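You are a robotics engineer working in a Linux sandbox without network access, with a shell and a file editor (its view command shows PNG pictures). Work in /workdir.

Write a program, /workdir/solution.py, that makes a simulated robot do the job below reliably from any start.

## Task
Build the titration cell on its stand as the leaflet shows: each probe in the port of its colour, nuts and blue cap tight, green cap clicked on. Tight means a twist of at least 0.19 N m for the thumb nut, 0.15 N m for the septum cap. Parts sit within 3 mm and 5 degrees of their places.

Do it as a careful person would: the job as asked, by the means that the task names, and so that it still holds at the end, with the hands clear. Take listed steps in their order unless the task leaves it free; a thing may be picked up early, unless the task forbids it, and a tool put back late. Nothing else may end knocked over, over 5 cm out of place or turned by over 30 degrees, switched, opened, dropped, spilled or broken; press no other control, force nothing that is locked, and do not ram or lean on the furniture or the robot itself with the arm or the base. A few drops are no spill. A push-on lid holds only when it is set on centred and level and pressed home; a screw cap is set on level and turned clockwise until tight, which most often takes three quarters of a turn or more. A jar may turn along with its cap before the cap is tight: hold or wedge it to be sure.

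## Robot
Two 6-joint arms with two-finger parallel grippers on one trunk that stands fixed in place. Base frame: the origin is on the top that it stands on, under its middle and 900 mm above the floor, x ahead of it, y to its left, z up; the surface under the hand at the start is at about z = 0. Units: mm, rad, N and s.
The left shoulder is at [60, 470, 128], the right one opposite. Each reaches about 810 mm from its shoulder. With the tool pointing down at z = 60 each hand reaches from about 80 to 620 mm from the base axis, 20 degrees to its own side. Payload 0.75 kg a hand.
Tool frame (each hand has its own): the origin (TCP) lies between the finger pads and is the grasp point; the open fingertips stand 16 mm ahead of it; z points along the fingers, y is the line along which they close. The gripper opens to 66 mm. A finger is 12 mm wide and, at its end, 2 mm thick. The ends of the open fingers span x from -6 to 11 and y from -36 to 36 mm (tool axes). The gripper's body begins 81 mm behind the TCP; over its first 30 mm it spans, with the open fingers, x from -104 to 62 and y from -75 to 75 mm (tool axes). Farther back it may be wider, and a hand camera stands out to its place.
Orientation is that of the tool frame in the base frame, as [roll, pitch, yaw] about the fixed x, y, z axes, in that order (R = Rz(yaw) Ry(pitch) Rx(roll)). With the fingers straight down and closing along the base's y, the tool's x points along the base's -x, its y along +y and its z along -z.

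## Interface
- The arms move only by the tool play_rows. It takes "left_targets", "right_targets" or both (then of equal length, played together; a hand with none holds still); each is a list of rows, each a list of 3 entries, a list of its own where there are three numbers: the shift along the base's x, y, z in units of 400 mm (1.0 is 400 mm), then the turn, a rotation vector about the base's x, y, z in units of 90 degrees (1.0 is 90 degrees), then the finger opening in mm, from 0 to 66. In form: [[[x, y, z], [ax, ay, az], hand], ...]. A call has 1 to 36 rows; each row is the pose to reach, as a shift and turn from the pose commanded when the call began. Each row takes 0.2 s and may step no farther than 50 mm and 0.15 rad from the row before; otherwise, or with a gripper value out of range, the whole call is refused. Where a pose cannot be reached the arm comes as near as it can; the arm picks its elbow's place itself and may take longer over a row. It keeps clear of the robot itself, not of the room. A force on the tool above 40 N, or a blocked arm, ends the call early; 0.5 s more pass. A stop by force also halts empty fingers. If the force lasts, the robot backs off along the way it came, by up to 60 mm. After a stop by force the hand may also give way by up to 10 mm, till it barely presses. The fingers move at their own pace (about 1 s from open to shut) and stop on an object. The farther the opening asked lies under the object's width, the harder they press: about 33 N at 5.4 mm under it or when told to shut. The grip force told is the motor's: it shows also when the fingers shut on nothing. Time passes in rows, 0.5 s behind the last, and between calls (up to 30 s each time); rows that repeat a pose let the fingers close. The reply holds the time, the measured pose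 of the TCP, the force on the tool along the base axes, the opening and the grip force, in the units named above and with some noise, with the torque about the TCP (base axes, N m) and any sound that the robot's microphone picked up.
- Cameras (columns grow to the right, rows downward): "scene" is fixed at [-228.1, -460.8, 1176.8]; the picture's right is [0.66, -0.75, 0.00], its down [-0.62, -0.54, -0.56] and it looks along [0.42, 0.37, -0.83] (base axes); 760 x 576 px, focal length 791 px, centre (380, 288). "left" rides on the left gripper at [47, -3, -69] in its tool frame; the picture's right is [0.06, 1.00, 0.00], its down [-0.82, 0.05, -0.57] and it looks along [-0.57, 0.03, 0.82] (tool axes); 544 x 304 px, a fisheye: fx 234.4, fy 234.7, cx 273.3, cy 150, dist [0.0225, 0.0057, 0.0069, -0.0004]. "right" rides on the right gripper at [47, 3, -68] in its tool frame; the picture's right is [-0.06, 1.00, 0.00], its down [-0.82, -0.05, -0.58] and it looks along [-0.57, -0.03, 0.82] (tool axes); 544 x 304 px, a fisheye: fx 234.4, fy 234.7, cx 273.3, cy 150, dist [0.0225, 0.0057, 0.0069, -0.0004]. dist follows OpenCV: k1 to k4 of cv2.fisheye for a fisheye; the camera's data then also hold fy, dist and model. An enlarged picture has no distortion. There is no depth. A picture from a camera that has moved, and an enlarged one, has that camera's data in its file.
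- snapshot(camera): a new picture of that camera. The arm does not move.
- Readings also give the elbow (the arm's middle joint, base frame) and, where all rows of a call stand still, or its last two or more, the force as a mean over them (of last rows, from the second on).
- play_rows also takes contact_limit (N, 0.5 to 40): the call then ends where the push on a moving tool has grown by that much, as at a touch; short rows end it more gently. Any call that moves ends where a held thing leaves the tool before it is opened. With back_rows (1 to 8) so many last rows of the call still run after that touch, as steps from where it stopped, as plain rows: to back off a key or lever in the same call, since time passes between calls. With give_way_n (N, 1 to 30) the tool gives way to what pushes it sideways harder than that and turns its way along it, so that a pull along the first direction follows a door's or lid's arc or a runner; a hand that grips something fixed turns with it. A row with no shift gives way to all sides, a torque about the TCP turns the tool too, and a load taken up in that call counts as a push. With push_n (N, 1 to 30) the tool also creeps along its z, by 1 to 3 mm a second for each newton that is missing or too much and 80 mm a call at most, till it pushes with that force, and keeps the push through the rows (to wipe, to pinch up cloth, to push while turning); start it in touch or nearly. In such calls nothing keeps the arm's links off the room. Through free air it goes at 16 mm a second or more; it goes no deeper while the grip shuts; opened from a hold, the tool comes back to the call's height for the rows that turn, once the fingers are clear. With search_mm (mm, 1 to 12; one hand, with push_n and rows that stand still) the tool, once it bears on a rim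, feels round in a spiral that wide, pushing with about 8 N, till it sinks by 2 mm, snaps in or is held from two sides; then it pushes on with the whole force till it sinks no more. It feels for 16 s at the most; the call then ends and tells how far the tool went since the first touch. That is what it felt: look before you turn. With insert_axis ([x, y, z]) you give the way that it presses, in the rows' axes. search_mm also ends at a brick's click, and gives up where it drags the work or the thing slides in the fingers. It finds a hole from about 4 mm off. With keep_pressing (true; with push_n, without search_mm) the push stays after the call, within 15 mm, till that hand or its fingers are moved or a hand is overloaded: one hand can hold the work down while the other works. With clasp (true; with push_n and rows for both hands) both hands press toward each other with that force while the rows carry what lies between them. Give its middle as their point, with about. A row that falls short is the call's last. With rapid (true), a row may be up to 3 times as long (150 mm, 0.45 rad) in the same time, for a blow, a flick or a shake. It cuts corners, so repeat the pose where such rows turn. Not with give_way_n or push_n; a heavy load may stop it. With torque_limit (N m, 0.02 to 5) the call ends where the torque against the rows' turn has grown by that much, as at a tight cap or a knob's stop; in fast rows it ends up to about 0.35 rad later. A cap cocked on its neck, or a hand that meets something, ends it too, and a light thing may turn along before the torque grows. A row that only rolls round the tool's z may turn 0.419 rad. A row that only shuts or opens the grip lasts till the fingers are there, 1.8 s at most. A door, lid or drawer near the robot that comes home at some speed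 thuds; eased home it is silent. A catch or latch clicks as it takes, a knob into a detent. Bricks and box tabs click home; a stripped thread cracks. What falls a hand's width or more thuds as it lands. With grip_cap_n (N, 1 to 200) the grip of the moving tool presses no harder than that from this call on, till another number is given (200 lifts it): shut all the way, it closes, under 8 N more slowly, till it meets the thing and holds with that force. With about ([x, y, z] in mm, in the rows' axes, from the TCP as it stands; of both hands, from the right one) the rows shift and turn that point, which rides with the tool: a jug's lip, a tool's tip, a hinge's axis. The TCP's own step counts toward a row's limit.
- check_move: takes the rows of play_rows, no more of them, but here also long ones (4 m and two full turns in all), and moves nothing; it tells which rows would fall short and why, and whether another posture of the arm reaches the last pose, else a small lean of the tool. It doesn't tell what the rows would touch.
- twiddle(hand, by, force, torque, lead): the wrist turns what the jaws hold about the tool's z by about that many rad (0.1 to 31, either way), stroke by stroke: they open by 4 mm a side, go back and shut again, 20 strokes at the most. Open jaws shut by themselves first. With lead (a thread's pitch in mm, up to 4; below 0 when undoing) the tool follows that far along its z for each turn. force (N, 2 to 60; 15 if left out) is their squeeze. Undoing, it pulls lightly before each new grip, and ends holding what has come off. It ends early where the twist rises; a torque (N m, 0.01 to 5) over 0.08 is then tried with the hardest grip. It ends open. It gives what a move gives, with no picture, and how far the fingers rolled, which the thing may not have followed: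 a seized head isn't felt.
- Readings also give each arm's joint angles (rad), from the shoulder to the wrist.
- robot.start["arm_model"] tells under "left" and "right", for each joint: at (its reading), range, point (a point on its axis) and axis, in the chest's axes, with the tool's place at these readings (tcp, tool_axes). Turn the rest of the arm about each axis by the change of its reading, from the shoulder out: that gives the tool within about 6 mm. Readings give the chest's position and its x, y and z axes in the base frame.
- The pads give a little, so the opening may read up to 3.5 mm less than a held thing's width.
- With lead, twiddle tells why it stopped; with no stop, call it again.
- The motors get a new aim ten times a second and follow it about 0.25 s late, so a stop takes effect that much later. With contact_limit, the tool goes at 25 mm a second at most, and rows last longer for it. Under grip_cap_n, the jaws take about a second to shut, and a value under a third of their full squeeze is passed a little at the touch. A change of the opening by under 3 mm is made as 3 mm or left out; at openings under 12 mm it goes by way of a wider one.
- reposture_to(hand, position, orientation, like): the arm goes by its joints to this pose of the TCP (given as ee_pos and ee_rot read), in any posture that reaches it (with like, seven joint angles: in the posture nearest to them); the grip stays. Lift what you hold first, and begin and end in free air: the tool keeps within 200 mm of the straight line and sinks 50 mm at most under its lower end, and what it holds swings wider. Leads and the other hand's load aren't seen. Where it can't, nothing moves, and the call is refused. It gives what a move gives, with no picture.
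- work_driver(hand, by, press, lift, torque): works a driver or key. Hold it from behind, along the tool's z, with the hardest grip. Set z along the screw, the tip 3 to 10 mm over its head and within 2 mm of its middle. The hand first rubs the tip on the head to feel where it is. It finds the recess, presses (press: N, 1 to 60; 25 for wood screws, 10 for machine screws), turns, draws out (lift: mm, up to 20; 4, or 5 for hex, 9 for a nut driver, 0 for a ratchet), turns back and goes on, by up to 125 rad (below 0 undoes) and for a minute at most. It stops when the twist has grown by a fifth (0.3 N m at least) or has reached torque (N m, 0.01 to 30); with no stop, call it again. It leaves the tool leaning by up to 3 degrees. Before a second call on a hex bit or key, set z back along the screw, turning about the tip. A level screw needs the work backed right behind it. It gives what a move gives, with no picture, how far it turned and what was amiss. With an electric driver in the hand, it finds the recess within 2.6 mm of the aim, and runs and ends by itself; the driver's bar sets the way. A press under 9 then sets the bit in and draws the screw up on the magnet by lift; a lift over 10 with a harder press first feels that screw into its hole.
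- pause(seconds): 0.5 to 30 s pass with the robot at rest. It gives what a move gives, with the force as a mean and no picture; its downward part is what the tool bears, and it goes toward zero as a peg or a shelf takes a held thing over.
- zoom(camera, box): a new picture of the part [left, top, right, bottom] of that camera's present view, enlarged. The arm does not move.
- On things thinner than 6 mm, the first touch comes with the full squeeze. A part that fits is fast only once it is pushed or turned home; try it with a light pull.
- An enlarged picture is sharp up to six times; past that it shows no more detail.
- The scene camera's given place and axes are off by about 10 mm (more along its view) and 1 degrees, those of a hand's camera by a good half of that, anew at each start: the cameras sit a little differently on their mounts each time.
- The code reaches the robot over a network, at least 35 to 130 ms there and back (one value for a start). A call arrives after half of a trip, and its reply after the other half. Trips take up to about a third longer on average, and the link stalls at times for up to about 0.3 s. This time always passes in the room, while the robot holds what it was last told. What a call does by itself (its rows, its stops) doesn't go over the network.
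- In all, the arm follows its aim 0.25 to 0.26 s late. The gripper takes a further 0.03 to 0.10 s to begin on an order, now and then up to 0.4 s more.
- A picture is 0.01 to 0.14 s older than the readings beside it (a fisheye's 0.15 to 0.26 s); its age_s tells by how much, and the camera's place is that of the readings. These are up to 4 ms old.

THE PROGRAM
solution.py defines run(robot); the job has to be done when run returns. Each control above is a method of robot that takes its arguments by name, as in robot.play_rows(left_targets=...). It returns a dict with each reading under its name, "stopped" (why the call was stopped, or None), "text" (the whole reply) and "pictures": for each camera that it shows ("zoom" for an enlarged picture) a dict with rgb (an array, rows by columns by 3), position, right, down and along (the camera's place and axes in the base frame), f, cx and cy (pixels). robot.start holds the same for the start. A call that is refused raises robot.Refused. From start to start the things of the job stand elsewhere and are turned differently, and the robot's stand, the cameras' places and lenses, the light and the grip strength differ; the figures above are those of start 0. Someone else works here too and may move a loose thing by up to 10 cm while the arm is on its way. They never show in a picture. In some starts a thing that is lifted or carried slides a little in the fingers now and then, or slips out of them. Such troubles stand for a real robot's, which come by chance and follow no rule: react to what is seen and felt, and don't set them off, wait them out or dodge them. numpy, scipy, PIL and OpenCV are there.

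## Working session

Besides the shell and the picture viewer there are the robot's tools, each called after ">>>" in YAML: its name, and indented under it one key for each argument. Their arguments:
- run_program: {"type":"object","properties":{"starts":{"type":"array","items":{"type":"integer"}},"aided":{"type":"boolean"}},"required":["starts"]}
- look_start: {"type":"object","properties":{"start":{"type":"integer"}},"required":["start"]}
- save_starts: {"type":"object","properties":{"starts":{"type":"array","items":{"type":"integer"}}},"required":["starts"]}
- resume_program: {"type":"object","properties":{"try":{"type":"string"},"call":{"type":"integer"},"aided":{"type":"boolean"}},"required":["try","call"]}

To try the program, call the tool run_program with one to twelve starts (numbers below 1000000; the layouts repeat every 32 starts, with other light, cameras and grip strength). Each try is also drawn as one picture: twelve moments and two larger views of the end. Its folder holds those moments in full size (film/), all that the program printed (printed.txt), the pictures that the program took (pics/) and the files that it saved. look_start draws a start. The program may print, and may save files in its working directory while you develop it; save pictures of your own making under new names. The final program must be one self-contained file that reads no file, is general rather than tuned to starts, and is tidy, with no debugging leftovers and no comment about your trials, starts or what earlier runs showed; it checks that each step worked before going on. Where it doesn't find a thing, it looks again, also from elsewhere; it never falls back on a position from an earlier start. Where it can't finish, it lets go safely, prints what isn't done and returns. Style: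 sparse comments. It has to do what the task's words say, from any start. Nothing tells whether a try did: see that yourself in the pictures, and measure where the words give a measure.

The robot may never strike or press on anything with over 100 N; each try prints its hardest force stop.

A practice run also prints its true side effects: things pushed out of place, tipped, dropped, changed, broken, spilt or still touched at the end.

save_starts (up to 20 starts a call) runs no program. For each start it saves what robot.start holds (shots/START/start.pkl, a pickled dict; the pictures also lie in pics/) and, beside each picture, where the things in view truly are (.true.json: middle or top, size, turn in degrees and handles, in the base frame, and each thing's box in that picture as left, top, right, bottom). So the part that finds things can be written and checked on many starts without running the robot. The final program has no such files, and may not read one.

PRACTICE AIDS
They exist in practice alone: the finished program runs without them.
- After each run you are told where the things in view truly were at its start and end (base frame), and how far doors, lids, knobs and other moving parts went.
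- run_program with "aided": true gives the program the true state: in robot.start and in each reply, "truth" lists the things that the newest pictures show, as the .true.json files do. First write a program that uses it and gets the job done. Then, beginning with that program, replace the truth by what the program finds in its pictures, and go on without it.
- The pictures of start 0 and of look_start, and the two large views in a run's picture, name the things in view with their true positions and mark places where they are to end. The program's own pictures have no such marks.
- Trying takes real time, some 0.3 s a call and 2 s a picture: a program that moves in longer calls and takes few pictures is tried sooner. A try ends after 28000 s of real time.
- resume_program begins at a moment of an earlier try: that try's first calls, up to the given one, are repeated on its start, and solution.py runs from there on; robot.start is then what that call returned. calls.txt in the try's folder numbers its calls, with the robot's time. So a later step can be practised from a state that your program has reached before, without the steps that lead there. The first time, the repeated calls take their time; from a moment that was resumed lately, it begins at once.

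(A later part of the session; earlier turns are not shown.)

```bash
cd /workdir && cat src/35_world.py src/40_arm.py
```

```text
class Limb:
    """An arm's true pose: its readings, the offsets and sag of its joints, and what these leave over."""
    DOUBT = np.r_[np.array([1.3, 1.3, 1.3, 2, 2, 2]) * DEG, 0, .002, .004, .01, .01, 0]
    SLOP = spread(.25, .25, 1.2, 1.2)

    def __init__(self, belief, side):
        self.side, self.errors, self.width = side, np.zeros(12), 66.0
        belief.enrol(self, 12)
        belief.blend(self.index, np.zeros((12, Belief.SIZE)), self.DOUBT)
        self.read(np.zeros(6))
        self.tool = Frame(belief, self, sigma=self.SLOP)
        self.mount = Frame(belief, self.tool)
        self.last_look = None

    def read(self, q):
        self.q, self.load = q, gravity_load(chain(self.side, q))
        self.nudge(0)

    def nudge(self, change):
        self.errors = self.errors + change
        self.angles = self.q + self.errors[:6] + self.errors[6:] * self.load
        self.frames = chain(self.side, self.angles)
        self.T = self.frames[-1]

    def jacobian(self):
        J, twists = GROUND.jacobian(), joint_twists(self.frames)
        J[:, self.index] = np.hstack([twists, twists * self.load])
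        return J

    def as_read(self, angles):
        return angles - self.errors[:6] - self.errors[6:] * gravity_load(chain(self.side, angles))

    def allows(self, angles, spare=SPARE):
        if angles is None:
            return False
        q = (angles - self.errors[:6]) * (SIDES[self.side], 1, 1, 1, 1, 1)
        return (q > LOWEST + spare).all() and (q < HIGHEST - spare).all()

    def age(self):
        """What a picture told of the leftover error fades as the arm moves away."""
        if self.last_look is not None:
            moved = pose_miss(self.last_look, self.T)
            keep = np.exp(-(norm(moved[3:]) + 200 * norm(moved[:3]) + 1) / 600)
            self.tool.local = exp(log(self.tool.local) * keep)
            self.tool.loosen(self.SLOP * np.sqrt(1 - keep ** 2), keep)
        self.last_look = self.T

    def bodies(self):
        return [(UPPER_ARM, self.frames[1]), (FOREARM, self.frames[2]), (HAND, self.tool.T)]


class Thing(Frame):
    def __init__(self, belief, kind):
        super().__init__(belief)
        self.kind, self.shape = kind, SHAPES[kind]
        self.known, self.snapped, self.credit = False, False, 0
        self.origin, self.haunts = None, {}

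    @property
    def fitted(self):
        return isinstance(self.parent, Thing) and self.parent.kind != "rack"

    @property
    def middle(self):
        return carry(self.T, self.shape.middle)

    @property
    def base(self):
        """The lowest of the things that carry it."""
        return self.parent.base if isinstance(self.parent, Thing) else self

    def unsettle(self):
        """Allows for its having been nudged."""
        lift = .02 if self.kind in ("stand", "rack") else 1
        self.loosen(spread(4 * lift, 5 * (self.shape.turn > 0), 5, 2.5 * lift))


LEAFLET_LEAN = 30 * DEG
LEAFLET = Shape([Solid([(x, y, z) for x in (-213, 213)
                        for y, z in ((-4, 0), (150, 267), (157, 265), (195, 0))])])
# How dark the leaflet is printed, in squares of 17 mm.
LEAFLET_PRINT = np.array([list(row) for row in (
    "244544444443311111111110 233444344443322111221111 211243124422244113431232 "
    "111212343224413334314511 135423675225423555324521 256523444335424656424521 "
    "333323234423334455433321 322242114521254224642211 237411231212322253213411 "
    "136411452125732397225511 135311452356654676424521 322231221344455556522311 "
    "321251011521112234542111 113111015940011126874101 115210015851001017984000 "
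    "013211025651000017774000 114431112321111123333111 ").split()], np.float32)
TABLE = np.array([(x, y, 0.0) for x in range(60, 900, 160) for y in range(-640, 641, 160)])

# Round stand-ins by which the large things are found before their turn is known.
BLOBS = {kind: Shape([drum(radius, 0, height, .1, colour)]) for kind, radius, height, colour in
         (("stand", 92, 30, BEIGE), ("rack", 130, 4, GREY), ("head", 60, 14, GREY))}
BLOBS["glass"] = glass_shape(GREEN * 7)
LOADED_RACK = Shape(SHAPES["rack"].solids, [SHAPES[kind].edges + np.outer(np.eye(6)[0], slot)
                                            for kind, slot in SLOTS.items()], 2 * np.pi)
# How much of its outline a thing has to show to be found.
NEEDED = dict.fromkeys(SHAPES, .72) | {"stand": .55, "rack": .62, "head": .65, "glass": .48}


class World:
    """Where everything is, as far as the pictures have shown."""

    def __init__(self):
        self.belief = Belief()
        self.limbs = {side: Limb(self.belief, side) for side in SIDES}
        self.scene, self.camera = Frame(self.belief), Frame(self.belief)
        self.things = [Thing(self.belief, kind) for kind in SHAPES for _ in range(3 if kind == "nut" else 1)]
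        self.leaflet, self.leaflet_score = None, .45
        self.balance, self.picture, self.source = {}, None, None

    def __getitem__(self, kind):
        return next(thing for thing in self.things if thing.kind == kind)

    def group(self, thing):
        return [other for other in self.things if other is thing or other.rides_on(thing)]

    def declare(self, thing, known):
        for member in self.group(thing):
            member.known, member.credit = known, 1

    def marker(self, thing):
        """What a thing is best known by: the stand hides under its head."""
        return self["head"] if self["head"].fitted and thing is self["stand"] else thing

    def fixtures(self):
        out = [(MAST, np.eye(4))] + [(FOOT, pose(shoulder(side) * (1, 1, 0))) for side in SIDES]
        return out + ([] if self.leaflet is None else [(LEAFLET, self.leaflet)])

    def take_in(self, source, data):
        """Makes a picture the present one."""
        first = source not in self.balance
        if first:
            self.balance[source] = balance_of(data["rgb"])
        self.picture, self.source = Picture(data, self.balance[source]), source
        stated = self.picture.stated
        if source == "scene":
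            if first:
                self.scene.reset(GROUND, stated, np.r_[np.full(3, .7 * DEG), 8, 8, 13])
            self.camera.reset(self.scene, np.eye(4), np.r_[np.full(3, 1e-4), .1, .1, .5])
            return
        limb = self.limbs[source]
        if first:
            limb.stated_mount = inv(chain(source, limb.q)[-1]) @ stated
            limb.mount.reset(limb.tool, limb.stated_mount, np.r_[np.full(3, .4 * DEG), 4.5, 4, 7.5])
        limb.read(follow(source, limb.q, stated @ inv(limb.stated_mount)))
        limb.age()
        self.camera.reset(limb.mount, np.eye(4), np.r_[np.full(3, 3e-4), .05, .05, .05])

    def blockers(self, thing):
        out = [(shape, T, 8) for shape, T in self.fixtures()]
        for side, limb in self.limbs.items():
            own = side == self.source
            out += [(shape, T, 8) for shape, T in limb.bodies()[:1 if own else 3]]
            out.append((finger_shapes(round(limb.width)), limb.tool.T, .5 if own else 3))
        out += [(other.shape, other.T, -.5 if other.parent is thing or thing.parent is other else 1)
                for other in self.things if other.known and other is not thing
                and (thing.kind, other.kind) != ("cross", "glass")]
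        back = inv(self.camera.T)
        return [(shape, back @ T, grow) for shape, T, grow in out]

    def match(self, frame, shape, blockers, doubt=0.0):
        T, J = self.belief.relate(self.camera, frame)
        return Match(self.picture, shape, T, J @ self.belief.P @ J.T + np.diag(np.ones(6) * doubt ** 2), blockers)

    def accept(self, frame, match):
        T, J = self.belief.relate(self.camera, frame)
        offset = log(inv(T) @ match.guess)
        floor = .08 + .25 * T[2, 3] / match.picture.f
        blur = np.linalg.inv(np.eye(6) + match.info * spread(.15, .1, floor, floor) ** 2)
        pull = (match.info + match.prior) @ match.twist + match.info @ offset
        self.belief.correct(J, blur @ match.info, blur @ pull)

    def see_fingers(self):
        limb = self.limbs[self.source]
        match = self.match(limb.tool, fingertips(limb.width), [])
        if match.score > .78 and match.surprise < 30:
            self.accept(limb.tool, match)
        return match

    def track(self, thing):
        """Looks for a known thing where it is believed to be; a loose one that is missing there loses credit."""
        match = self.match(thing, thing.shape, self.blockers(thing))
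        vague = np.sqrt(np.diag(match.spread)[3:].sum()) > 15
        needed = NEEDED[thing.kind] - (.08 if vague else .17 * (thing.kind != "glass"))
        match.seen = match.score > needed and match.surprise < 30 and match.shown > (.4 if vague else .15)
        match.missed = not match.seen and match.shown > .4
        if match.seen:
            self.accept(thing, match)
            thing.credit = np.clip(thing.credit + 1, 0, 3)
        elif match.shown > .7 and match.score < needed - .1 and thing.parent is GROUND and len(self.group(thing)) == 1:
            thing.credit -= 1
        return match

    def track_all(self):
        """Tracks the things that show most clearly first."""
        known = [thing for thing in self.things if thing.known and not self.hidden(thing)]
        return {thing: self.track(thing) for thing in sorted(
            known, key=lambda t: (t.kind in ("stand", "glass", "cross"), -t.shape.radius))}

    def hidden(self, thing):
        """Glass shows too faintly between the fingers, and it distorts what lies under it."""
        if thing.kind == "glass":
            return thing.parent is not GROUND and not thing.fitted or self["seal ring"].fitted
        cover = {"centring ring": "glass", "cross": "seal ring", "septum": "blue cap"}.get(thing.kind)
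        return cover and thing.fitted and self[cover].fitted

    def ground_at(self, thing, place):
        """Height at which a thing rests at a place, and the doubt of its pose there."""
        rack, size = self["rack"], thing.shape.width / 2
        if rack.known and thing is not rack:
            outside = (abs(carry(inv(rack.T), place)[:2]) - (125, 110)).max()
            if outside < -size - 10:
                return 4.0, spread(.3, 0, 0, .3)
            if outside < size + 10:
                return 2.0, spread(min(8, 110 / size), 0, 0, 2)
        return 0.0, spread(.15, 0, 0, .2)

    def scan(self, shape, cells, reach, step):
        """Poses on the table, within reach of the cells, at which the picture looks most like the shape."""
        picture, back, found = self.picture, inv(self.camera.T), []
        side = np.arange(-reach, reach + step / 2, step)
        shifts = np.stack(np.meshgrid(side, side, [0]), -1).reshape(-1, 3)
        for cell in cells:
            middle = cell + EZ * shape.middle[2]
            slides = picture.pixel(carry(back, middle + shifts))
            if not picture.inside(slides).any() or carry(back, middle)[2] < 60:
                continue
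            slides = (slides - picture.pixel(carry(back, middle))).astype(np.float32)
            for yaw in np.arange(0, shape.turn + 1e-3, 2 * step / shape.radius):
                T = back @ pose(cell, EZ * yaw)
                points, normals, colours = shape.outline(inv(T)[:3, 3], 24 + int(shape.radius / 4))
                uv, normals, scale = picture.project(T, points, normals)
                uv = uv.astype(np.float32)[:, None] + slides
                score = picture.support(uv, normals, colours, max(1, .6 * step * np.median(scale)))
                score = score.mean(0).reshape(len(side), -1)
                peaks = np.flatnonzero((score == cv2.dilate(score, np.ones((7, 7)))) & (score > .2))
                found += [(score.flat[i], cell + shifts[i], yaw) for i in peaks]
        return [entry[1:] for entry in sorted(found, key=lambda entry: -entry[0])[:200]]

    def is_free(self, thing, place):
        """Whether the thing could stand there without being inside another."""
        height = 1.5 if thing.shape.width > 70 else 8
        points = place + np.vstack([circle(.3 * thing.shape.width, height, n=6), height * EZ])
        others = [(t.shape, t.T) for t in self.things if t.known and t is not thing] + self.fixtures()
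        return not any(norm(carry(T, shape.middle) - place) < shape.radius + thing.shape.radius
                       and shape.distance(carry(inv(T), points)).min() < 0 for shape, T in others)

    def discover(self, thing, cells=TABLE):
        """Searches the present picture for a thing whose place is not known."""
        marker = self.marker(thing)
        offset = inv(thing.T) @ marker.T
        shape = LOADED_RACK if thing.kind == "rack" else marker.shape
        blockers, back = self.blockers(thing), inv(self.camera.T)
        step, reach = np.clip(shape.radius / 6, 2.8, 7.5), 80
        probes = shape.surface(8)[thin(len(shape.surface(8)), 30)]

        def best(found, count):
            return list(islice(((place, yaw) for place, yaw in found if self.is_free(marker, place) and in_view(
                self.picture, back @ pose(place, EZ * yaw), probes, blockers).mean() > .4), count))

        blob = BLOBS.get(marker.kind)
        found = self.scan(blob or shape, cells + EZ * offset[2, 3], reach, blob.radius / 5 if blob else step)
        if blob and shape.turn:
            found = self.scan(shape, [place for place, _ in best(found, 3)], blob.radius / 2.5, step)
        matches = []
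        for place, yaw in best(found, 6):
            height, doubt = self.ground_at(thing, place)
            T = pose(place + EZ * height, EZ * yaw)
            ray = inv(back @ T)[:3, 3] * .02
            wide = np.diag((doubt + spread(1, 5 * (shape.turn > 0), step * .7, 1)) ** 2)
            wide[3:, 3:] += np.outer(ray, ray)
            match = Match(self.picture, shape, back @ T, wide, blockers)
            matches.append((match.score * min(1, .5 + match.shown), match, T, doubt))
        score, match, T, doubt = max(matches, key=lambda entry: entry[0], default=(0,) * 4)
        if score < NEEDED[marker.kind]:
            return False
        thing.reset(GROUND, T @ inv(offset), doubt + spread(0, 15 * (shape.turn > 0), 80, 0))
        self.accept(marker, match)
        if thing.kind == "rack":
            for kind, slot in SLOTS.items():
                if self[kind].parent is GROUND:
                    self[kind].reset(thing, pose(slot), spread(1, 0, 1, .3))
                    self[kind].haunts[thing] = pose(slot)
        self.declare(thing, True)
        return True

    def discover_all(self):
        for thing in self.things:
            if thing.parent is GROUND and thing.kind not in SLOTS and not (thing.known and thing.credit >= 0):
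                self.discover(thing)

    def recover(self, thing):
        """Searches the present picture for a lost thing in the seats where it has been or was to go."""
        last = thing.T
        for parent, local in thing.haunts.items():
            thing.reset(parent, local, spread(2, 8 * (thing.shape.turn > 0), 1.5, 3))
            match = self.match(thing, thing.shape, self.blockers(thing))
            if match.score > NEEDED[thing.kind] - .08 and match.shown > .3 and match.surprise < 30:
                self.accept(thing, match)
                self.declare(thing, True)
                return True
            thing.reset(GROUND, last, 0.0)
        return False

    def find_leaflet(self):
        """Slides the leaflet's print over planes that lean as it does."""
        picture, back = self.picture, inv(self.camera.T)
        rows, columns = LEAFLET_PRINT.shape
        across, up = np.meshgrid(np.arange(-700, 700, 8.67), (rows - np.arange(rows)) * 17.46)
        for yaw, depth in product(np.radians([a + b for a in (-90, 90) for b in range(-24, 25, 3)]),
                                  range(-900, 900, 8)):
            T = rot(EZ * yaw) @ pose(EY * depth)
            if not 150 < T[0, 3] < 900 or inv(back @ T)[:3, 3] @ (0, -np.cos(LEAFLET_LEAN), .5) < 100:
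                continue
            points = np.stack([across, up * np.sin(LEAFLET_LEAN), up * np.cos(LEAFLET_LEAN)], -1)
            uv = picture.pixel(carry(back @ T, points))
            dark = -picture.sample(uv, int(np.clip(np.log2(12 * picture.f / norm((back @ T)[:3, 3])), 0, 4))).sum(-1)
            dark = np.maximum(dark - np.percentile(dark, 30), 0) ** .5
            for half in (0, 1):
                score = cv2.matchTemplate(dark[:, half::2].copy(), LEAFLET_PRINT ** .5, cv2.TM_CCOEFF_NORMED)[0]
                if score.max() > self.leaflet_score:
                    middle = across[0, half::2][score.argmax():][:columns].mean()
                    self.leaflet, self.leaflet_score = T @ pose(EX * middle), score.max()



# ---------------------------------------------------------------- moving an arm

class Stopped(Trouble):
    """The robot ended a move early."""


def along(start, miss, share):
    return pose(start[:3, 3] + miss[3:] * share, miss[:3] * share) @ rot(log(start)[:3])


class Arm:
    """Moves a limb. Its joints are soft and stick, so each is led by its slack in the way it goes."""
    SLACK = np.array([2.2, 3, 7, 1.7, 3.2, 1.6]) / 1000
    SLACK_PER_LOAD = np.array([0, 1.35, 0, 0, 0, 0]) / 1000
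    SAG = np.array([0, -2.8, -2, 0, -5, 0]) / 1000
    STIFFNESS = np.array([43, 300, 250, 10, 40, 10])

    def __init__(self, robot, limb):
        self.robot, self.limb, self.side = robot, limb, limb.side
        self.opening, self.held, self.held_width, self.exit = 66.0, None, 0.0, None
        self.take(robot.start)
        self.rebase()

    def take(self, reply):
        side = self.side
        turn = Rotation.from_euler("xyz", reply[side + "_ee_rot"]).as_rotvec()
        q = np.array(reply[side + "_joint angles"])[[0, 1, 3, 4, 5, 6]] * SIGNS[side]
        self.limb.read(follow(side, q, pose(reply[side + "_ee_pos"], turn)))
        self.limb.age()
        self.limb.width, self.reply = reply[side + "_width"], reply

    def lead(self, q, way=0.0):
        load = gravity_load(chain(self.side, q))
        return q + self.SAG * load + way * (self.SLACK + self.SLACK_PER_LOAD * abs(load))

    def rebase(self):
        """Guesses the commanded pose, from which rows count; the next moves correct the guess."""
        self.aim, self.doubt = chain(self.side, self.lead(self.limb.q))[-1], 20.0

    def play(self, aims, **limits):
        """Commands joint angles, one set per row, or more rows where the steps are too long.
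        Returns whether all rows were within reach."""
        poses = [self.aim]
        for T in (chain(self.side, q)[-1] for q in aims):
            start, miss = poses[-1], pose_miss(poses[-1], T)
            count = int(max(norm(miss[:3]) / .125, norm(miss[3:]) / 48)) + 1
            poses += [along(start, miss, (k + 1) / count) for k in range(count)]
        reached = True
        while len(poses) > 1:
            steps = (pose_miss(self.aim, T) for T in poses[1:37])
            steps = list(takewhile(lambda step: norm(step[:3]) < 1.8, steps))
            poses = poses[len(steps):]
            reached &= self.send(steps, **limits)
            if self.reply["stopped"]:
                raise Stopped(self.reply["stopped"])
        return reached

    def send(self, steps, **limits):
        """Plays turns and shifts from the commanded pose. Returns whether they ran to their end."""
        rows = [[(step[3:] / 400).tolist(), (step[:3] / (np.pi / 2)).tolist(), float(self.opening)] for step in steps]
        self.take(self.robot.play_rows(**{self.side + "_targets": rows}, **limits))
        self.aim = along(self.aim, steps[-1], 1)
        ended = self.reply["stopped"] or "out of reach" in self.reply["text"] or "push_n" in limits
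        if ended:
            self.rebase()
        if self.held and "snap" in self.reply.get("heard", ""):
            self.held.snapped = True
        if self.held and (self.limb.width < .5 * self.held_width or "left the tool" in self.reply["text"]):
            thing, self.held, thing.known = self.held, None, False
            thing.attach(GROUND)
            raise Trouble(f"the {thing.kind} has slipped out of the fingers")
        return not ended

    def move(self, path, push=0.0, touch=False, **limits):
        """Goes through true joint angles, one set per row, and then presses down with push newtons."""
        start = anchor = self.limb.q
        aims, zone = [], .0012
        for q in map(self.limb.as_read, path):
            anchor = np.clip(anchor, q - zone, q + zone)
            aims.append(self.lead(q, (q - anchor) / zone))
        if push:
            frames = chain(self.side, q)
            strain = -push / 1000 * joint_twists(frames, frames[-1, :3, 3])[5] / self.STIFFNESS
            aims += [aims[-1] + strain * share for share in np.linspace(0, 1, int(push / 4) + 2)[1:]]
        reached = self.play(aims + aims[-1:] * (3 if abs(q - start)[3] > .02 else 1), **limits)
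        if reached and not (push or touch):
            self.doubt += .06 + min(joint_travel(start, q) / 400, 1)
            gain = self.doubt / (self.doubt + 1)
            late = np.where(abs(q - anchor) > .9 * zone, q - self.limb.q, 0).clip(-.08, .08)
            miss = pose_miss(chain(self.side, q)[-1], chain(self.side, q - late)[-1])
            self.aim, self.doubt = along(self.aim, miss, gain), gain

    def go(self, *waypoints):
        """Moves by the joints, easing off at each waypoint."""
        path = [self.limb.angles]
        for q in waypoints:
            shares = np.linspace(0, np.pi, int(joint_travel(path[-1], q) / 32) + 3)[1:]
            path += list(path[-1] + np.outer((1 - np.cos(shares)) / 2, q - path[-1]))
        self.move(path[1:])
        if joint_travel(self.limb.angles, path[-1]) > 70:
            raise Stopped("the arm fell short")

    def steer(self, part, *goals, any_yaw=True, step=10.0, **more):
        """Brings part, a pose in the tool frame, to each goal in a straight line."""
        part, path = self.limb.tool.local @ part, [self.limb.angles]
        for goal in goals:
            start = chain(self.side, path[-1])[-1] @ part
            miss = pose_miss(start, goal)
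            if any_yaw:
                miss[:3] = swing(start[:3, 2], goal[:3, 2])
            count = int(max(norm(miss[3:]) / step, norm(miss[:3]) / .05)) + 2
            for share in np.sin(np.arange(1, count + 1) / count * np.pi / 2):
                path.append(follow(self.side, path[-1], along(start, miss, share), part, any_yaw))
        self.move(path[1:], **more)

    def shift(self, by, **more):
        self.steer(np.eye(4), pose(by) @ self.limb.tool.T, any_yaw=False, **more)

    def withdraw(self):
        """Leaves a narrow place in the direction, and as far as the point, noted on the way in."""
        if self.exit:
            way, point = self.exit
            self.shift(way * max(way @ (point - self.limb.tool.T[:3, 3]), 0), step=14)
            self.exit = None

    def set_opening(self, opening):
        self.opening = opening
        self.send(np.zeros((1, 6)))

    def pinch(self, hold):
        """Shuts the fingers and tells whether they hold something of the right width; else they open again."""
        self.set_opening(0)
        if max(hold.width - 4.5, 1) < self.limb.width < hold.width + 2.5:
            return True
        self.set_opening(hold.opening)
        return False

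    def relax(self):
        self.play([self.lead(self.limb.q)] * 2)

    def press(self, start, newtons):
        """Presses straight down from the joint angles start."""
        with suppress(Stopped):
            self.move([follow(self.side, start, pose(-EZ) @ chain(self.side, start)[-1])], push=newtons)

    def feel_for_hole(self, newtons):
        self.send(np.zeros((2, 6)), push_n=newtons, search_mm=5, insert_axis=[0, 0, -1])

    def roll(self, by, pace, sink=0.0, **limits):
        """Lowers the hand by sink and turns the wrist."""
        shares = np.linspace(0 if sink else 1 / (int(abs(by) / pace) + 1), 1, int(abs(by) / pace) + 1 + (sink > 0))
        return self.send([np.r_[self.aim[:3, 2] * by * share, 0, 0, -sink] for share in shares], **limits)

    def screw(self, hold, thread, angle, easy):
        """Turns what stands between the open fingers clockwise, stroke by stroke, by angle or till it is tight.
        Over the angle easy it is sure to run freely. Returns how far it went and whether it is tight."""
        went, tight = 0.0, False
        while went < angle - .2 and not tight:
            self.roll(max(-2.7, min(self.limb.q[5], 2.6 - (angle - went))) - self.limb.q[5], .4)
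            if not self.pinch(hold):
                raise Trouble("the fingers found nothing to turn")
            start, end = self.limb.q[5], min(2.6, self.limb.q[5] + angle - went)
            while self.limb.q[5] < end - .15 and not tight:
                free = min(easy - went + start, end) - self.limb.q[5]
                by, pace = (free, .38) if free > .8 else (min(end - self.limb.q[5], 2.7), .08)
                if not self.roll(by, pace, by * thread.pitch / (2 * np.pi), torque_limit=.15):
                    tight = self.tighten(thread.torque)
            went += self.limb.q[5] - start
            self.set_opening(hold.width + 9)
        return went, tight

    def tighten(self, torque):
        """Turns on in small steps while the twist is building up. Returns whether it has reached torque,
        or stays near it where the pads slide."""
        twists = []
        while self.limb.q[5] < 2.85 and len(twists) < 30:
            self.roll(.1 if twists[1:] and twists[-1] < torque - .07 else .05, .03)
            twists.append(self.reply[self.side + "_moment"][2])
            if any(len(twists) >= count and np.mean(twists[-count:]) > share * torque
                   for count, share in ((1, 1.3), (3, 1), (8, .82))):
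                return True
            if len(twists) > 2 and max(twists[-2:]) < .09:
                break
        return False
```

```bash
cd /workdir && cat src/45_plan.py
```

```text
# ---------------------------------------------------------------- planning

Stance = namedtuple("Stance", "cost index above")
Plan = namedtuple("Plan", "cost side hold slope grip")
Drag = namedtuple("Drag", "cost rod shift swept blocking")
Thread = namedtuple("Thread", "pitch turns torque")
TILTS = 0, 12, 24, 33, 40, 45
STEEP = TILTS + (52, 58, 64)


@dataclass(frozen=True)
class Hold:
    """How a part is pinched: its width there, the height of the fingertips and their offsets from its axis,
    the hand's angles to choose from (degrees), and the share of the usual margins that is kept."""
    width: float
    tips: float
    wall: float = 0.0
    back: float = 0.0
    pad: float = 2.0
    spare: float = 22.0
    release: float = 8.0
    lift: float = 70.0
    step: int = 15
    tilts: tuple = TILTS
    leans: tuple = (0,)
    skews: tuple = (0,)
    care: float = 1.0

    @property
    def opening(self):
        return self.width + self.spare

    def grips(self, tilt=0, lean=0, skew=0, wall=1):
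        """Poses of the tool in the part's frame, all round the part."""
        tilt, lean = tilt * DEG, lean * DEG
        height = self.tips + 8 * np.cos(tilt) + (9.5 - self.pad) * np.sin(tilt) + abs(lean) * self.width / 2
        slope = rot(EZ * skew * DEG) @ rot(EX * lean) @ rot(-EY * tilt) @ DOWN @ pose((-self.pad, 0, 8 - TIP))
        return [rot(EZ * yaw * DEG) @ pose((-self.back, wall * self.wall, height)) @ slope
                for yaw in range(0, 360, self.step)]

    def ways(self):
        """How far the hand slopes, with its grips, the most upright first."""
        ways = product(self.tilts, self.leans, self.skews, (1, -1) if self.wall else (1,))
        return sorted(((way[0] + 2 * abs(way[1]) + abs(way[2]) / 2, self.grips(*way)) for way in ways),
                      key=lambda way: way[0])

    def finer(self):
        return replace(self, tilts=tuple(range(self.tilts[0], self.tilts[-1] + 1, 4)), spare=min(self.spare, 12),
                       step=self.step if self.back else 10, care=.4)

    def cramped(self, shape):
        """For a part that only has to be got out of a corner."""
        return replace(self.finer(), tilts=tuple(range(0, 55, 6)), lift=45, skews=(0, -18, 18) if self.back else (0,),
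                       leans=(0, -8, 8, -16, 16) if shape.width < 45 else (0,))


HOLDS = {
    "centring ring": Hold(8.2, 7.5, wall=34.7, spare=16),
    "glass": Hold(3, 58, wall=45.7, spare=18, lift=60),
    "cross": Hold(10, 3, back=16, pad=3.5, spare=14, step=90),
    "seal ring": Hold(11, 3, wall=44.5, spare=16),
    "head": Hold(21, PLATE + 2.5),
    "nut": Hold(26.4, 3.5, pad=0, spare=18),
    "septum": Hold(19.4, 7),
    "blue cap": Hold(31.3, 4, pad=0, spare=18),
    "drain tube": Hold(14, 88, spare=12, lift=82, tilts=STEEP),
    "dosing tip": Hold(14, 88, spare=12, lift=82, tilts=STEEP),
    "electrode": Hold(16, 88, spare=12, lift=82, tilts=STEEP),
    "drying tube": Hold(24.2, 50, spare=12, lift=50, tilts=STEEP),
    "green cap": Hold(24.8, 3, spare=18),
}
# The fingers reach the bottom of the glass only nearly shut, and with the hand turned to pass between the rods.
INTO_GLASS = Hold(10, 3, back=-14, pad=3.5, spare=12, release=4, lift=120, step=90, tilts=(6,))
TURNING_LIFT = 36.0
ROD = Hold(6, 54, spare=26, lift=60, tilts=STEEP)
# The stand, pulled by a rod, turns like a trailer whose hitch has a length between these.
HITCHES = 110, 400


def with_margin(points, reach=0.0):
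    """Adds to each point the room it needs, which grows with its distance from the fingertips."""
    return np.c_[points, .05 * np.minimum(norm(points, axis=1) + reach, 300)]


@cache
def hand_points(opening):
    fingers = finger_shapes(0).surface(6)
    fingers = fingers[fingers[:, 2] < TIP - 5]
    return [with_margin(fingers + np.sign(fingers[:, 1:2]) * EY * opening / 2), with_margin(HAND.surface(11))]


def supposed(thing, moved):
    if moved.get(thing) is not None:
        return moved[thing]
    return supposed(thing.parent, moved) @ thing.local if isinstance(thing.parent, Thing) else thing.T


def backed(T, by, slant):
    """A tool pose drawn back: straight up, or along the fingers."""
    return T @ pose(-EZ * by) if slant else pose(EZ * by) @ T


class Room:
    """What an arm has to keep clear of, with some things moved or (None) taken away."""
    FOREARM_POINTS = with_margin(FOREARM.surface(22), 300)

    def __init__(self, world, side, moved={}, more=()):
        bodies = [*world.fixtures(), *more]
        bodies += [(t.shape, supposed(t, moved)) for t in world.things if t.known and moved.get(t, 0) is not None]
        self.side, self.limb = side, world.limbs[side]
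        self.solids = [(solid, inv(T)) for shape, T in bodies for solid in shape.solids]
        corners = [carry(T, solid.corners) for shape, T in bodies for solid in shape.solids]
        self.low, self.high = np.array([c.min(0) for c in corners]), np.array([c.max(0) for c in corners])

    def gap(self, points, margins, most, floor=True):
        margins = np.broadcast_to(margins, len(points))
        least = min((points[:, 2] - margins).min(), most) if floor else most
        low, high = self.low - most - margins.max(), self.high + most + margins.max()
        for i in np.flatnonzero(((low < points.max(0)) & (high > points.min(0))).all(1)):
            near = ((points > low[i]) & (points < high[i])).all(1)
            if near.any():
                solid, back = self.solids[i]
                least = min(least, (solid.distance(carry(back, points[near])) - margins[near]).min())
        return least

    def arm_gap(self, q, opening, load=None, most=18.0, care=1.0):
        frames = chain(self.side, q)
        clouds = [(frames[-1], points) for points in hand_points(round(opening))]
        clouds += [(frames[2], self.FOREARM_POINTS)] + ([] if load is None else [(frames[-1], load)])
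        return min(self.gap(carry(T, points[:, :3]), points[:, 3] * care, most) for T, points in clouds)

    def stance(self, tools, opening, column, care=1.0, slant=False):
        """The cost, index and upper joint angles of the best tool pose to come down to, or None."""
        options, best = [], None
        for i, T in enumerate(tools):
            ends = (solve_joints(self.side, backed(T, height, slant)) for height in (column, 0))
            ends = list(takewhile(lambda q: self.limb.allows(q, SPARE * max(care, 0)), ends))
            if len(ends) == 2 and abs(ends[0] - ends[1]).max() < 1:
                options.append((12 * abs(ends[1][3]) + ends[1][5] ** 2 / 2 + 2 / ends[0][2] ** 2, i, ends))
        for cost, i, (high, low) in sorted(options, key=lambda option: option[:2]):
            if best and cost >= best.cost:
                break
            gap = 7.0
            for share in np.linspace(0, 1, int(column / 30) + 2):
                if gap > 1:
                    q = follow(self.side, low + (high - low) * share, backed(tools[i], column * share, slant))
                    gap = self.arm_gap(q, opening, most=gap, care=care)
            cost += (7 - gap) ** 2 / 2
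            if gap > 1 and not (best and cost >= best.cost):
                best = Stance(cost, i, high)
        return best

    def some_stance(self, tools, opening, column, slant=False):
        """A stance for a move that was planned before, if need be with less margin than then."""
        for care in (1, .4, -.3):
            stance = self.stance(tools, opening, column, care, slant)
            if stance:
                return stance
        raise Trouble("there is no room for the hand")

    def route(self, start, goal, opening, load=None):
        """Waypoints from start to goal, by way of raised postures where the straight way is not free."""
        nodes = [start, *raised(self.side, start), *raised(self.side, goal), goal]
        half, last = len(nodes) // 2, len(nodes) - 1
        ends = [self.arm_gap(q, opening, load) for q in (start, goal)]

        @cache
        def free(a, b, margin):
            length = joint_travel(nodes[a], nodes[b])
            shares = np.linspace(0, 1, int(length / min(22, 6 + margin)) + 2)[1:]
            for share in sorted(shares, key=lambda share: share * 7.3 % 1):
                q = nodes[a] + (nodes[b] - nodes[a]) * share
                needed = min(margin, *(gap - 2 + joint_travel(q, end) * margin / 160
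                                       for gap, end in zip(ends, (start, goal))))
                if not self.limb.allows(q, -.01) or self.arm_gap(q, opening, load, needed + 1) < needed:
                    return False
            return True

        ways = [list(dict.fromkeys((0, a, b, last))) for a in range(half) for b in range(half, last + 1)]
        ways.sort(key=lambda way: sum(joint_travel(nodes[a], nodes[b]) + 40 for a, b in zip(way, way[1:])))
        for margin, way in product((16, 8, 2), ways):
            if all(free(*leg, margin) for leg in sorted(zip(way, way[1:]), key=lambda leg: leg[0] < half <= leg[1])):
                return [nodes[i] for i in way[1:]]
        raise Trouble("there is no free way for the arm")


def raised(side, q):
    """Postures with the wrist higher and, as needed or by choice, nearer, or with the hand swung up."""
    x, y, z = chain(side, q)[4, :3, 3] - shoulder(side)
    for rise, share, swung in ((50, 1, 0), (110, 1, 0), (180, 1, 0), (270, 1, 0), (60, .75, 0), (180, .7, 0),
                               (300, .6, 0), (60, 1, .2), (150, 1, .3)):
        height = min(z + rise, 500)
        radius = np.clip(np.hypot(x, y) * share, 220, np.sqrt(592 ** 2 - height ** 2))
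        change = posture(side, radius, 0, height + 128 - LINKS[5, 2])[1:3] - q[1:3]
        up = q + np.r_[0, change, 0, 0, 0]
        if abs(q[3]) < .6:
            up[4] = np.clip(q[4] - change.sum() - swung, .3, 2)
        yield up


class Seat:
    """Where a part of a kind is let go. It may first touch at mouth above that, comes down from column,
    is pressed with push, and may stand high by slack while it is held."""

    def __init__(self, kind, parent, local, mouth=0.0, column=0.0, push=6.0, slack=4.0, thread=None):
        self.kind, self.parent, self.local, self.column = kind, parent, local, max(column, mouth + 28)
        self.mouth, self.push, self.slack, self.thread = mouth, push, slack, thread
        self.inside = mouth - min(mouth, 7) / 2
        self.in_glass = kind == "cross" and parent is not GROUND
        self.hold = INTO_GLASS if self.in_glass else HOLDS[kind]
        self.keyed = kind == "head" and parent is not GROUND

    @property
    def T(self):
        return self.parent.T @ self.local

    def options(self, grip):
        """The poses on its parent that a part in this grip may be given."""
        if self.in_glass:
            return [self.local @ rot(EZ * (np.arctan2(-y, -x) - yaw_of(grip))) for x, y in RODS]
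        return [self.local @ rot(EZ * yaw * DEG) for yaw in range(0, 360, 360 if self.keyed else 15)]

    def offset(self, thing):
        """A part's tilt, its distance from the seat's axis and its height above the seat."""
        T = inv(self.T) @ thing.T
        return angle_between(T[:3, 2], EZ), norm(T[:2, 3]), T[2, 3]

    def guides(self, thing):
        tilt, aside, height = self.offset(thing)
        return tilt < 10 * DEG and aside < 4 and height < self.inside

    def has(self, thing):
        if not thing.fitted or self.thread:
            return thing.fitted and self.guides(thing)
        if self.kind == "green cap":
            return thing.snapped
        tilt, aside, height = self.offset(thing)
        return tilt < 4.5 * DEG and aside < 2.5 and height + tilt * thing.shape.width / 4 < 2.8


def seats(world):
    """The parts' seats, in the leaflet's order."""
    stand, head = world["stand"], world["head"]

    def on(kind, parent, z, at=(0, 0), **more):
        return Seat(kind, parent, pose((*at, z)), **more)

    return [on("centring ring", stand, DECK + 1, mouth=6, column=130),
            on("glass", stand, DECK + 1, mouth=17, column=130),
            on("cross", stand, DECK + 5, column=120, push=0),
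            on("seal ring", stand, HEAD_HEIGHT - 13, mouth=8, column=55),
            on("head", stand, HEAD_HEIGHT - 1, mouth=29, push=8),
            *[on("nut", stand, ROD_TOP - 8, rod, mouth=8, slack=5, thread=Thread(1, 6, .3)) for rod in RODS],
            on("septum", head, 25.5, mouth=7, push=16),
            on("blue cap", head, 27, mouth=13, slack=8, thread=Thread(3, 2, .26)),
            *[on(kind, head, PLATE - depth, PORTS[kind], mouth=depth, push=8) for kind, depth in
              (("drain tube", 66), ("dosing tip", 66), ("electrode", 66), ("drying tube", 13))],
            on("green cap", world["drying tube"], 71, mouth=9, push=24)]


def room_for(world, side, thing, parent, moved={}):
    """The room without a part that is taken from parent or set on it. See INTO_GLASS for the cross."""
    gone = [thing] + [world["glass"], parent] * (thing.kind == "cross" and parent is not GROUND)
    return Room(world, side, {**moved, **dict.fromkeys(gone)})


def plan_picks(world, thing, start, hold, keyed=False, moved={}):
    """Yields ways to take a thing at start, the most upright first; if keyed, one for each turn about it."""
    rooms = {side: Room(world, side, {**moved, thing: None}) for side in SIDES if reach(side, start[:3, 3]) < 830}
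    for (slope, grips), side in product(hold.ways(), rooms):
        for choice in [[grip] for grip in grips] if keyed else [grips]:
            stance = rooms[side].stance([start @ grip for grip in choice], hold.opening, hold.lift, hold.care)
            if stance:
                yield Plan(slope + stance.cost, side, hold, slope, choice[stance.index])


def plan_place(world, thing, picks, seat, failed=(), moved={}):
    """The best of the picks with which the thing can be set on the seat, or None."""
    rooms, best = {side: room_for(world, side, thing, seat.parent, moved) for side in SIDES}, None
    for plan in picks:
        if best and plan.slope >= best.cost:
            break
        failures = sum((other.side, other.slope, other.hold) == (plan.side, plan.slope, plan.hold) for other in failed)
        stance = failures < 3 and rooms[plan.side].stance(
            [seat.parent.T @ local @ plan.grip for local in seat.options(plan.grip)],
            plan.hold.width + plan.hold.release, seat.column, plan.hold.care if seat.parent is not GROUND else 1)
        if stance and not (best and best.cost <= plan.cost + stance.cost + 14 * failures):
            best = plan._replace(cost=plan.cost + stance.cost + 14 * failures)
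    return best


def plan_transfer(world, thing, start, seat, hold, failed=(), moved={}):
    """The best plan by which one arm takes the thing from start to its seat, or None."""
    return plan_place(world, thing, plan_picks(world, thing, start, hold, seat.keyed, moved), seat, failed, moved)


def plan_turn(world, thing):
    """The arm that can spin its upright hand round a nut or a cap."""
    hold, plans = HOLDS[thing.kind], []
    grips = hold.grips()
    for care, (side, limb) in product((1, .3), world.limbs.items()):
        room = Room(world, side, {thing: None})
        stance = room.stance([thing.T @ grip for grip in grips], hold.opening, TURNING_LIFT, care)
        if stance:
            q = solve_joints(side, thing.T @ grips[stance.index])
            if all(room.arm_gap(np.r_[q[:5], roll], hold.opening, care=care) > 0 for roll in np.linspace(-2.7, 2.7, 12)):
                cost = stance.cost + joint_travel(limb.angles, q) / 100 - 100 * care
                plans.append(Plan(cost, side, replace(hold, lift=TURNING_LIFT), 0, grips[stance.index]))
    if not plans:
        raise Trouble(f"no arm has room to turn the {thing.kind}")
    return min(plans, key=lambda plan: plan.cost)


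def plan_order(world, waiting):
    """The probes' seats in the order in which the probes are least in each other's way."""
    @cache
    def best(left):
        moved = {world[seat.kind]: seat.T for seat in waiting if seat not in left}
        orders = []
        for seat in left:
            thing = world[seat.kind]
            plans = (plan_transfer(world, thing, thing.T, seat, hold, (), moved) for hold in (seat.hold, seat.hold.finer()))
            cost = next((plan.cost + 100 * k for k, plan in enumerate(plans) if plan), 999)
            rest = best(tuple(other for other in left if other is not seat))
            orders.append((cost ** 2 + rest[0], [seat] + rest[1]))
        return min(orders, key=lambda order: order[0], default=(0, []))

    return best(tuple(waiting))[1]


def free_spots(world, thing, avoid):
    """Places on the table or the mat where the thing has room, with how much."""
    spots = np.array([(x, y, 9.0) for x in range(20, 680, 16) for y in range(-640, 641, 16)])
    spots = spots[np.minimum(reach("left", spots), reach("right", spots)) < 600]
    bodies = world.fixtures() + [(t.shape, t.T) for t in world.things if t.known and t is not thing] + avoid
    gaps = np.min([solid.distance(carry(inv(T), spots + EZ * z)) for shape, T in bodies for solid in shape.solids
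                   for z in (0, 55) if solid.high[2] > 5], axis=0) - thing.shape.width / 2
    for spot, gap in zip(spots[gaps > 15], gaps[gaps > 15]):
        height = world.ground_at(thing, spot)[0]
        if height != 2:
            yield np.array([*spot[:2], height]), gap


def plan_relay(world, thing, goal, onward=lambda T: True, avoid=[], failed=()):
    """A stop on the table, from which the thing can go onward to the goal, and the plan to get there; or None."""
    def strain(place, gap):
        there = min(max(reach(side, place), reach(side, thing.middle), 570) for side in sides)
        further = min(max(reach(side, place), 520) + max(reach(side, goal), 480) for side in SIDES)
        return there + 2 * further - 2 * min(gap, 70) + .05 * norm(place - thing.middle)

    for hold in (HOLDS[thing.kind], HOLDS[thing.kind].cramped(thing.shape)):
        picks = sorted(plan_picks(world, thing, thing.T, hold), key=lambda plan: plan.cost)
        sides, tried = {plan.side for plan in picks}, []
        picks = sorted((plan for side in sides for plan in [p for p in picks if p.side == side][:8]),
                       key=lambda plan: plan.slope)
        for place, _ in sorted(free_spots(world, thing, avoid) if picks else [], key=lambda spot: strain(*spot)):
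            if len(tried) < 70 and all(norm(place - other) > 30 for other in tried):
                tried.append(place)
                stop = Seat(thing.kind, GROUND, pose(place, EZ * yaw_of(thing.T)), column=hold.lift, push=0)
                plan = plan_place(world, thing, picks, stop, failed)
                if plan and onward(stop.T):
                    return stop, plan


def plan_move(world, thing, seat, failed=()):
    """The seat itself or a stop on the way to it, and the plan to take the thing there."""
    for hold in (seat.hold, seat.hold.finer()):
        plan = plan_transfer(world, thing, thing.T, seat, hold, failed)
        move = (seat, plan) if plan else thing.kind not in SLOTS and plan_relay(
            world, thing, seat.T[:3, 3], lambda T: plan_transfer(world, thing, T, seat, hold), failed=failed)
        if move:
            return move
    raise Trouble(f"no arm can bring the {thing.kind} to its place")


def upright_room(world, place):
    """By how many mm the better arm can reach past a place with its hand upright above the cell."""
    rooms = []
    for side, limb in world.limbs.items():
        x, y, _ = place - shoulder(side)
        radius, waist = np.hypot(x, y), (np.arctan2(y, x) - limb.errors[0]) * SIDES[side]
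        rooms.append(min(524 - radius, radius - 230, (waist - LOWEST[0] - SPARE[0]) * radius))
    return max(rooms)


def probe_lean(world, place, probes):
    """How far (degrees) a hand has to lean to bring the probes from their rack to a cell at that place."""
    def lean(side, place, z):
        tilts = np.arange(0, 91, 2) * DEG
        x, y, _ = place - shoulder(side)
        fits = np.hypot(np.hypot(x, y) - 200 * np.sin(tilts), z - 128 + 200 * np.cos(tilts)) < 590
        beyond = max(0, LOWEST[0] + SPARE[0] - np.arctan2(y, x) * SIDES[side]) * np.hypot(x, y)
        return tilts[fits].min(initial=np.pi / 2) / DEG + beyond / 4

    return max(min(max(lean(side, probe.middle, 200), lean(side, place, 270)) for side in SIDES) for probe in probes)


def site_room(world, T):
    return min(upright_room(world, place) for place in carry(T, np.c_[RODS + [(0, 0)], np.zeros(4)]))


def trail(T, rod, shift, hitch, share=1.0):
    """The stand's pose when one rod has been pulled by shift; the rest swings in behind it, as a trailer does."""
    ahead = swing(T[:3, :3] @ rod * (1, 1, 0), shift)[2]
    turn = ahead - 2 * np.arctan(np.tan(ahead / 2) * np.exp(-norm(shift) * share / hitch))
    return pose(carry(T, rod) + shift * share, EZ * turn) @ rot(log(T)[:3]) @ pose(-rod)


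def pulled(side, foot, shift):
    """The frame of a rod's foot after a pull, turned along with the arm."""
    before = (foot[:3, 3] - shoulder(side)) * (1, 1, 0)
    return pose(foot[:3, 3] + shift, swing(before, before + shift))


def plan_pull(world, rod, shift, moved={}):
    """How to pull a rod by shift, or else by a part of it: that part and the plan, in the frame of the rod's foot."""
    stand = world["stand"]
    foot = pose(carry(stand.T, rod))
    for part in (shift * share for share in (1, .6, .35) if share == 1 or share * norm(shift) > 40):
        ends, plans = [trail(stand.T, rod, part, hitch) for hitch in HITCHES], []
        for side in SIDES:
            rooms = [Room(world, side, {**moved, stand: T}) for T in (stand.T, *ends)]
            end = pulled(side, foot, part)
            for tilt in ROD.tilts:
                grips = [grip for grip in ROD.grips(tilt) if world.limbs[side].allows(solve_joints(side, foot @ grip))
                         and all(room.stance([end @ grip], ROD.opening, ROD.lift, slant=True) for room in rooms[1:])]
                stance = rooms[0].stance([foot @ grip for grip in grips], ROD.opening, ROD.lift, slant=True)
                if stance:
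                    plans.append(Plan(tilt + stance.cost, side, ROD, tilt, grips[stance.index]))
                    break
        if plans:
            return part, min(plans, key=lambda plan: plan.cost)


def plan_drag(world, probes, upright):
    """Where to pull the stand so that the probes and, if upright, the threads can be reached.
    None if it may stay."""
    stand = world["stand"]

    def strain(T):
        room = site_room(world, T) if upright else 99
        return max(probe_lean(world, T[:3, 3], probes), 40) + 1.5 * max(0, 24 - room) + 500 * (room < 4)

    present = strain(stand.T)
    if site_room(world, stand.T) > 4 if upright else present <= 60:
        return None
    small = [t for t in world.things if t.known and t.parent is GROUND and t.kind in HOLDS]
    fixed = Room(world, "left", dict.fromkeys(small + world.group(stand)))
    outline = stand.shape.solids[0].surface(14)
    outline = outline[(outline[:, 2] < 5) & (abs(outline[:, :2]).max(1) > 70)] * (1, 1, 0)
    at_first, options = fixed.gap(carry(stand.T, outline), 0, 15, floor=False), []
    for at, x, y in product(RODS, range(-420, 201, 15), range(-300, 301, 15)):
        rod, shift = np.array([*at, 0]), np.array([x, y, 0.0])
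        if norm(shift) > 25 and angle_between(stand.T[:3, :3] @ rod, shift) < 80 * DEG:
            cost = max(strain(trail(stand.T, rod, shift, hitch)) for hitch in HITCHES) + .04 * norm(shift)
            options.append((cost, rod, shift))
    best = None
    for cost, rod, shift in sorted(options, key=lambda option: option[0]):
        if cost > min(present, 300, best.cost if best else 300):
            break
        shares = np.linspace(0, 1, int(norm(shift) / 20) + 2)[1:]
        swept = [(trail(stand.T, rod, shift, hitch, share), share) for share in shares[::-1] for hitch in HITCHES]
        if any(fixed.gap(carry(T, outline), 0, 15, floor=False) < min(12, at_first - 3 + share * norm(shift) / 15)
               for T, share in swept):
            continue
        swept = [T for T, _ in swept]
        blocking = [t for t in small if min(stand.shape.solids[0].distance(carry(inv(T) @ t.T, t.shape.corners)).min()
                                            - 14 * (k < 2) for k, T in enumerate(swept)) < 8]
        cost += 4 * len(blocking)
        if (not best or cost < best.cost) and plan_pull(world, rod, shift, dict.fromkeys(blocking)):
            best = Drag(cost, rod, shift, swept, blocking)
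    if not best and upright:
        raise Trouble("the stand cannot be brought within reach")
    return best
```

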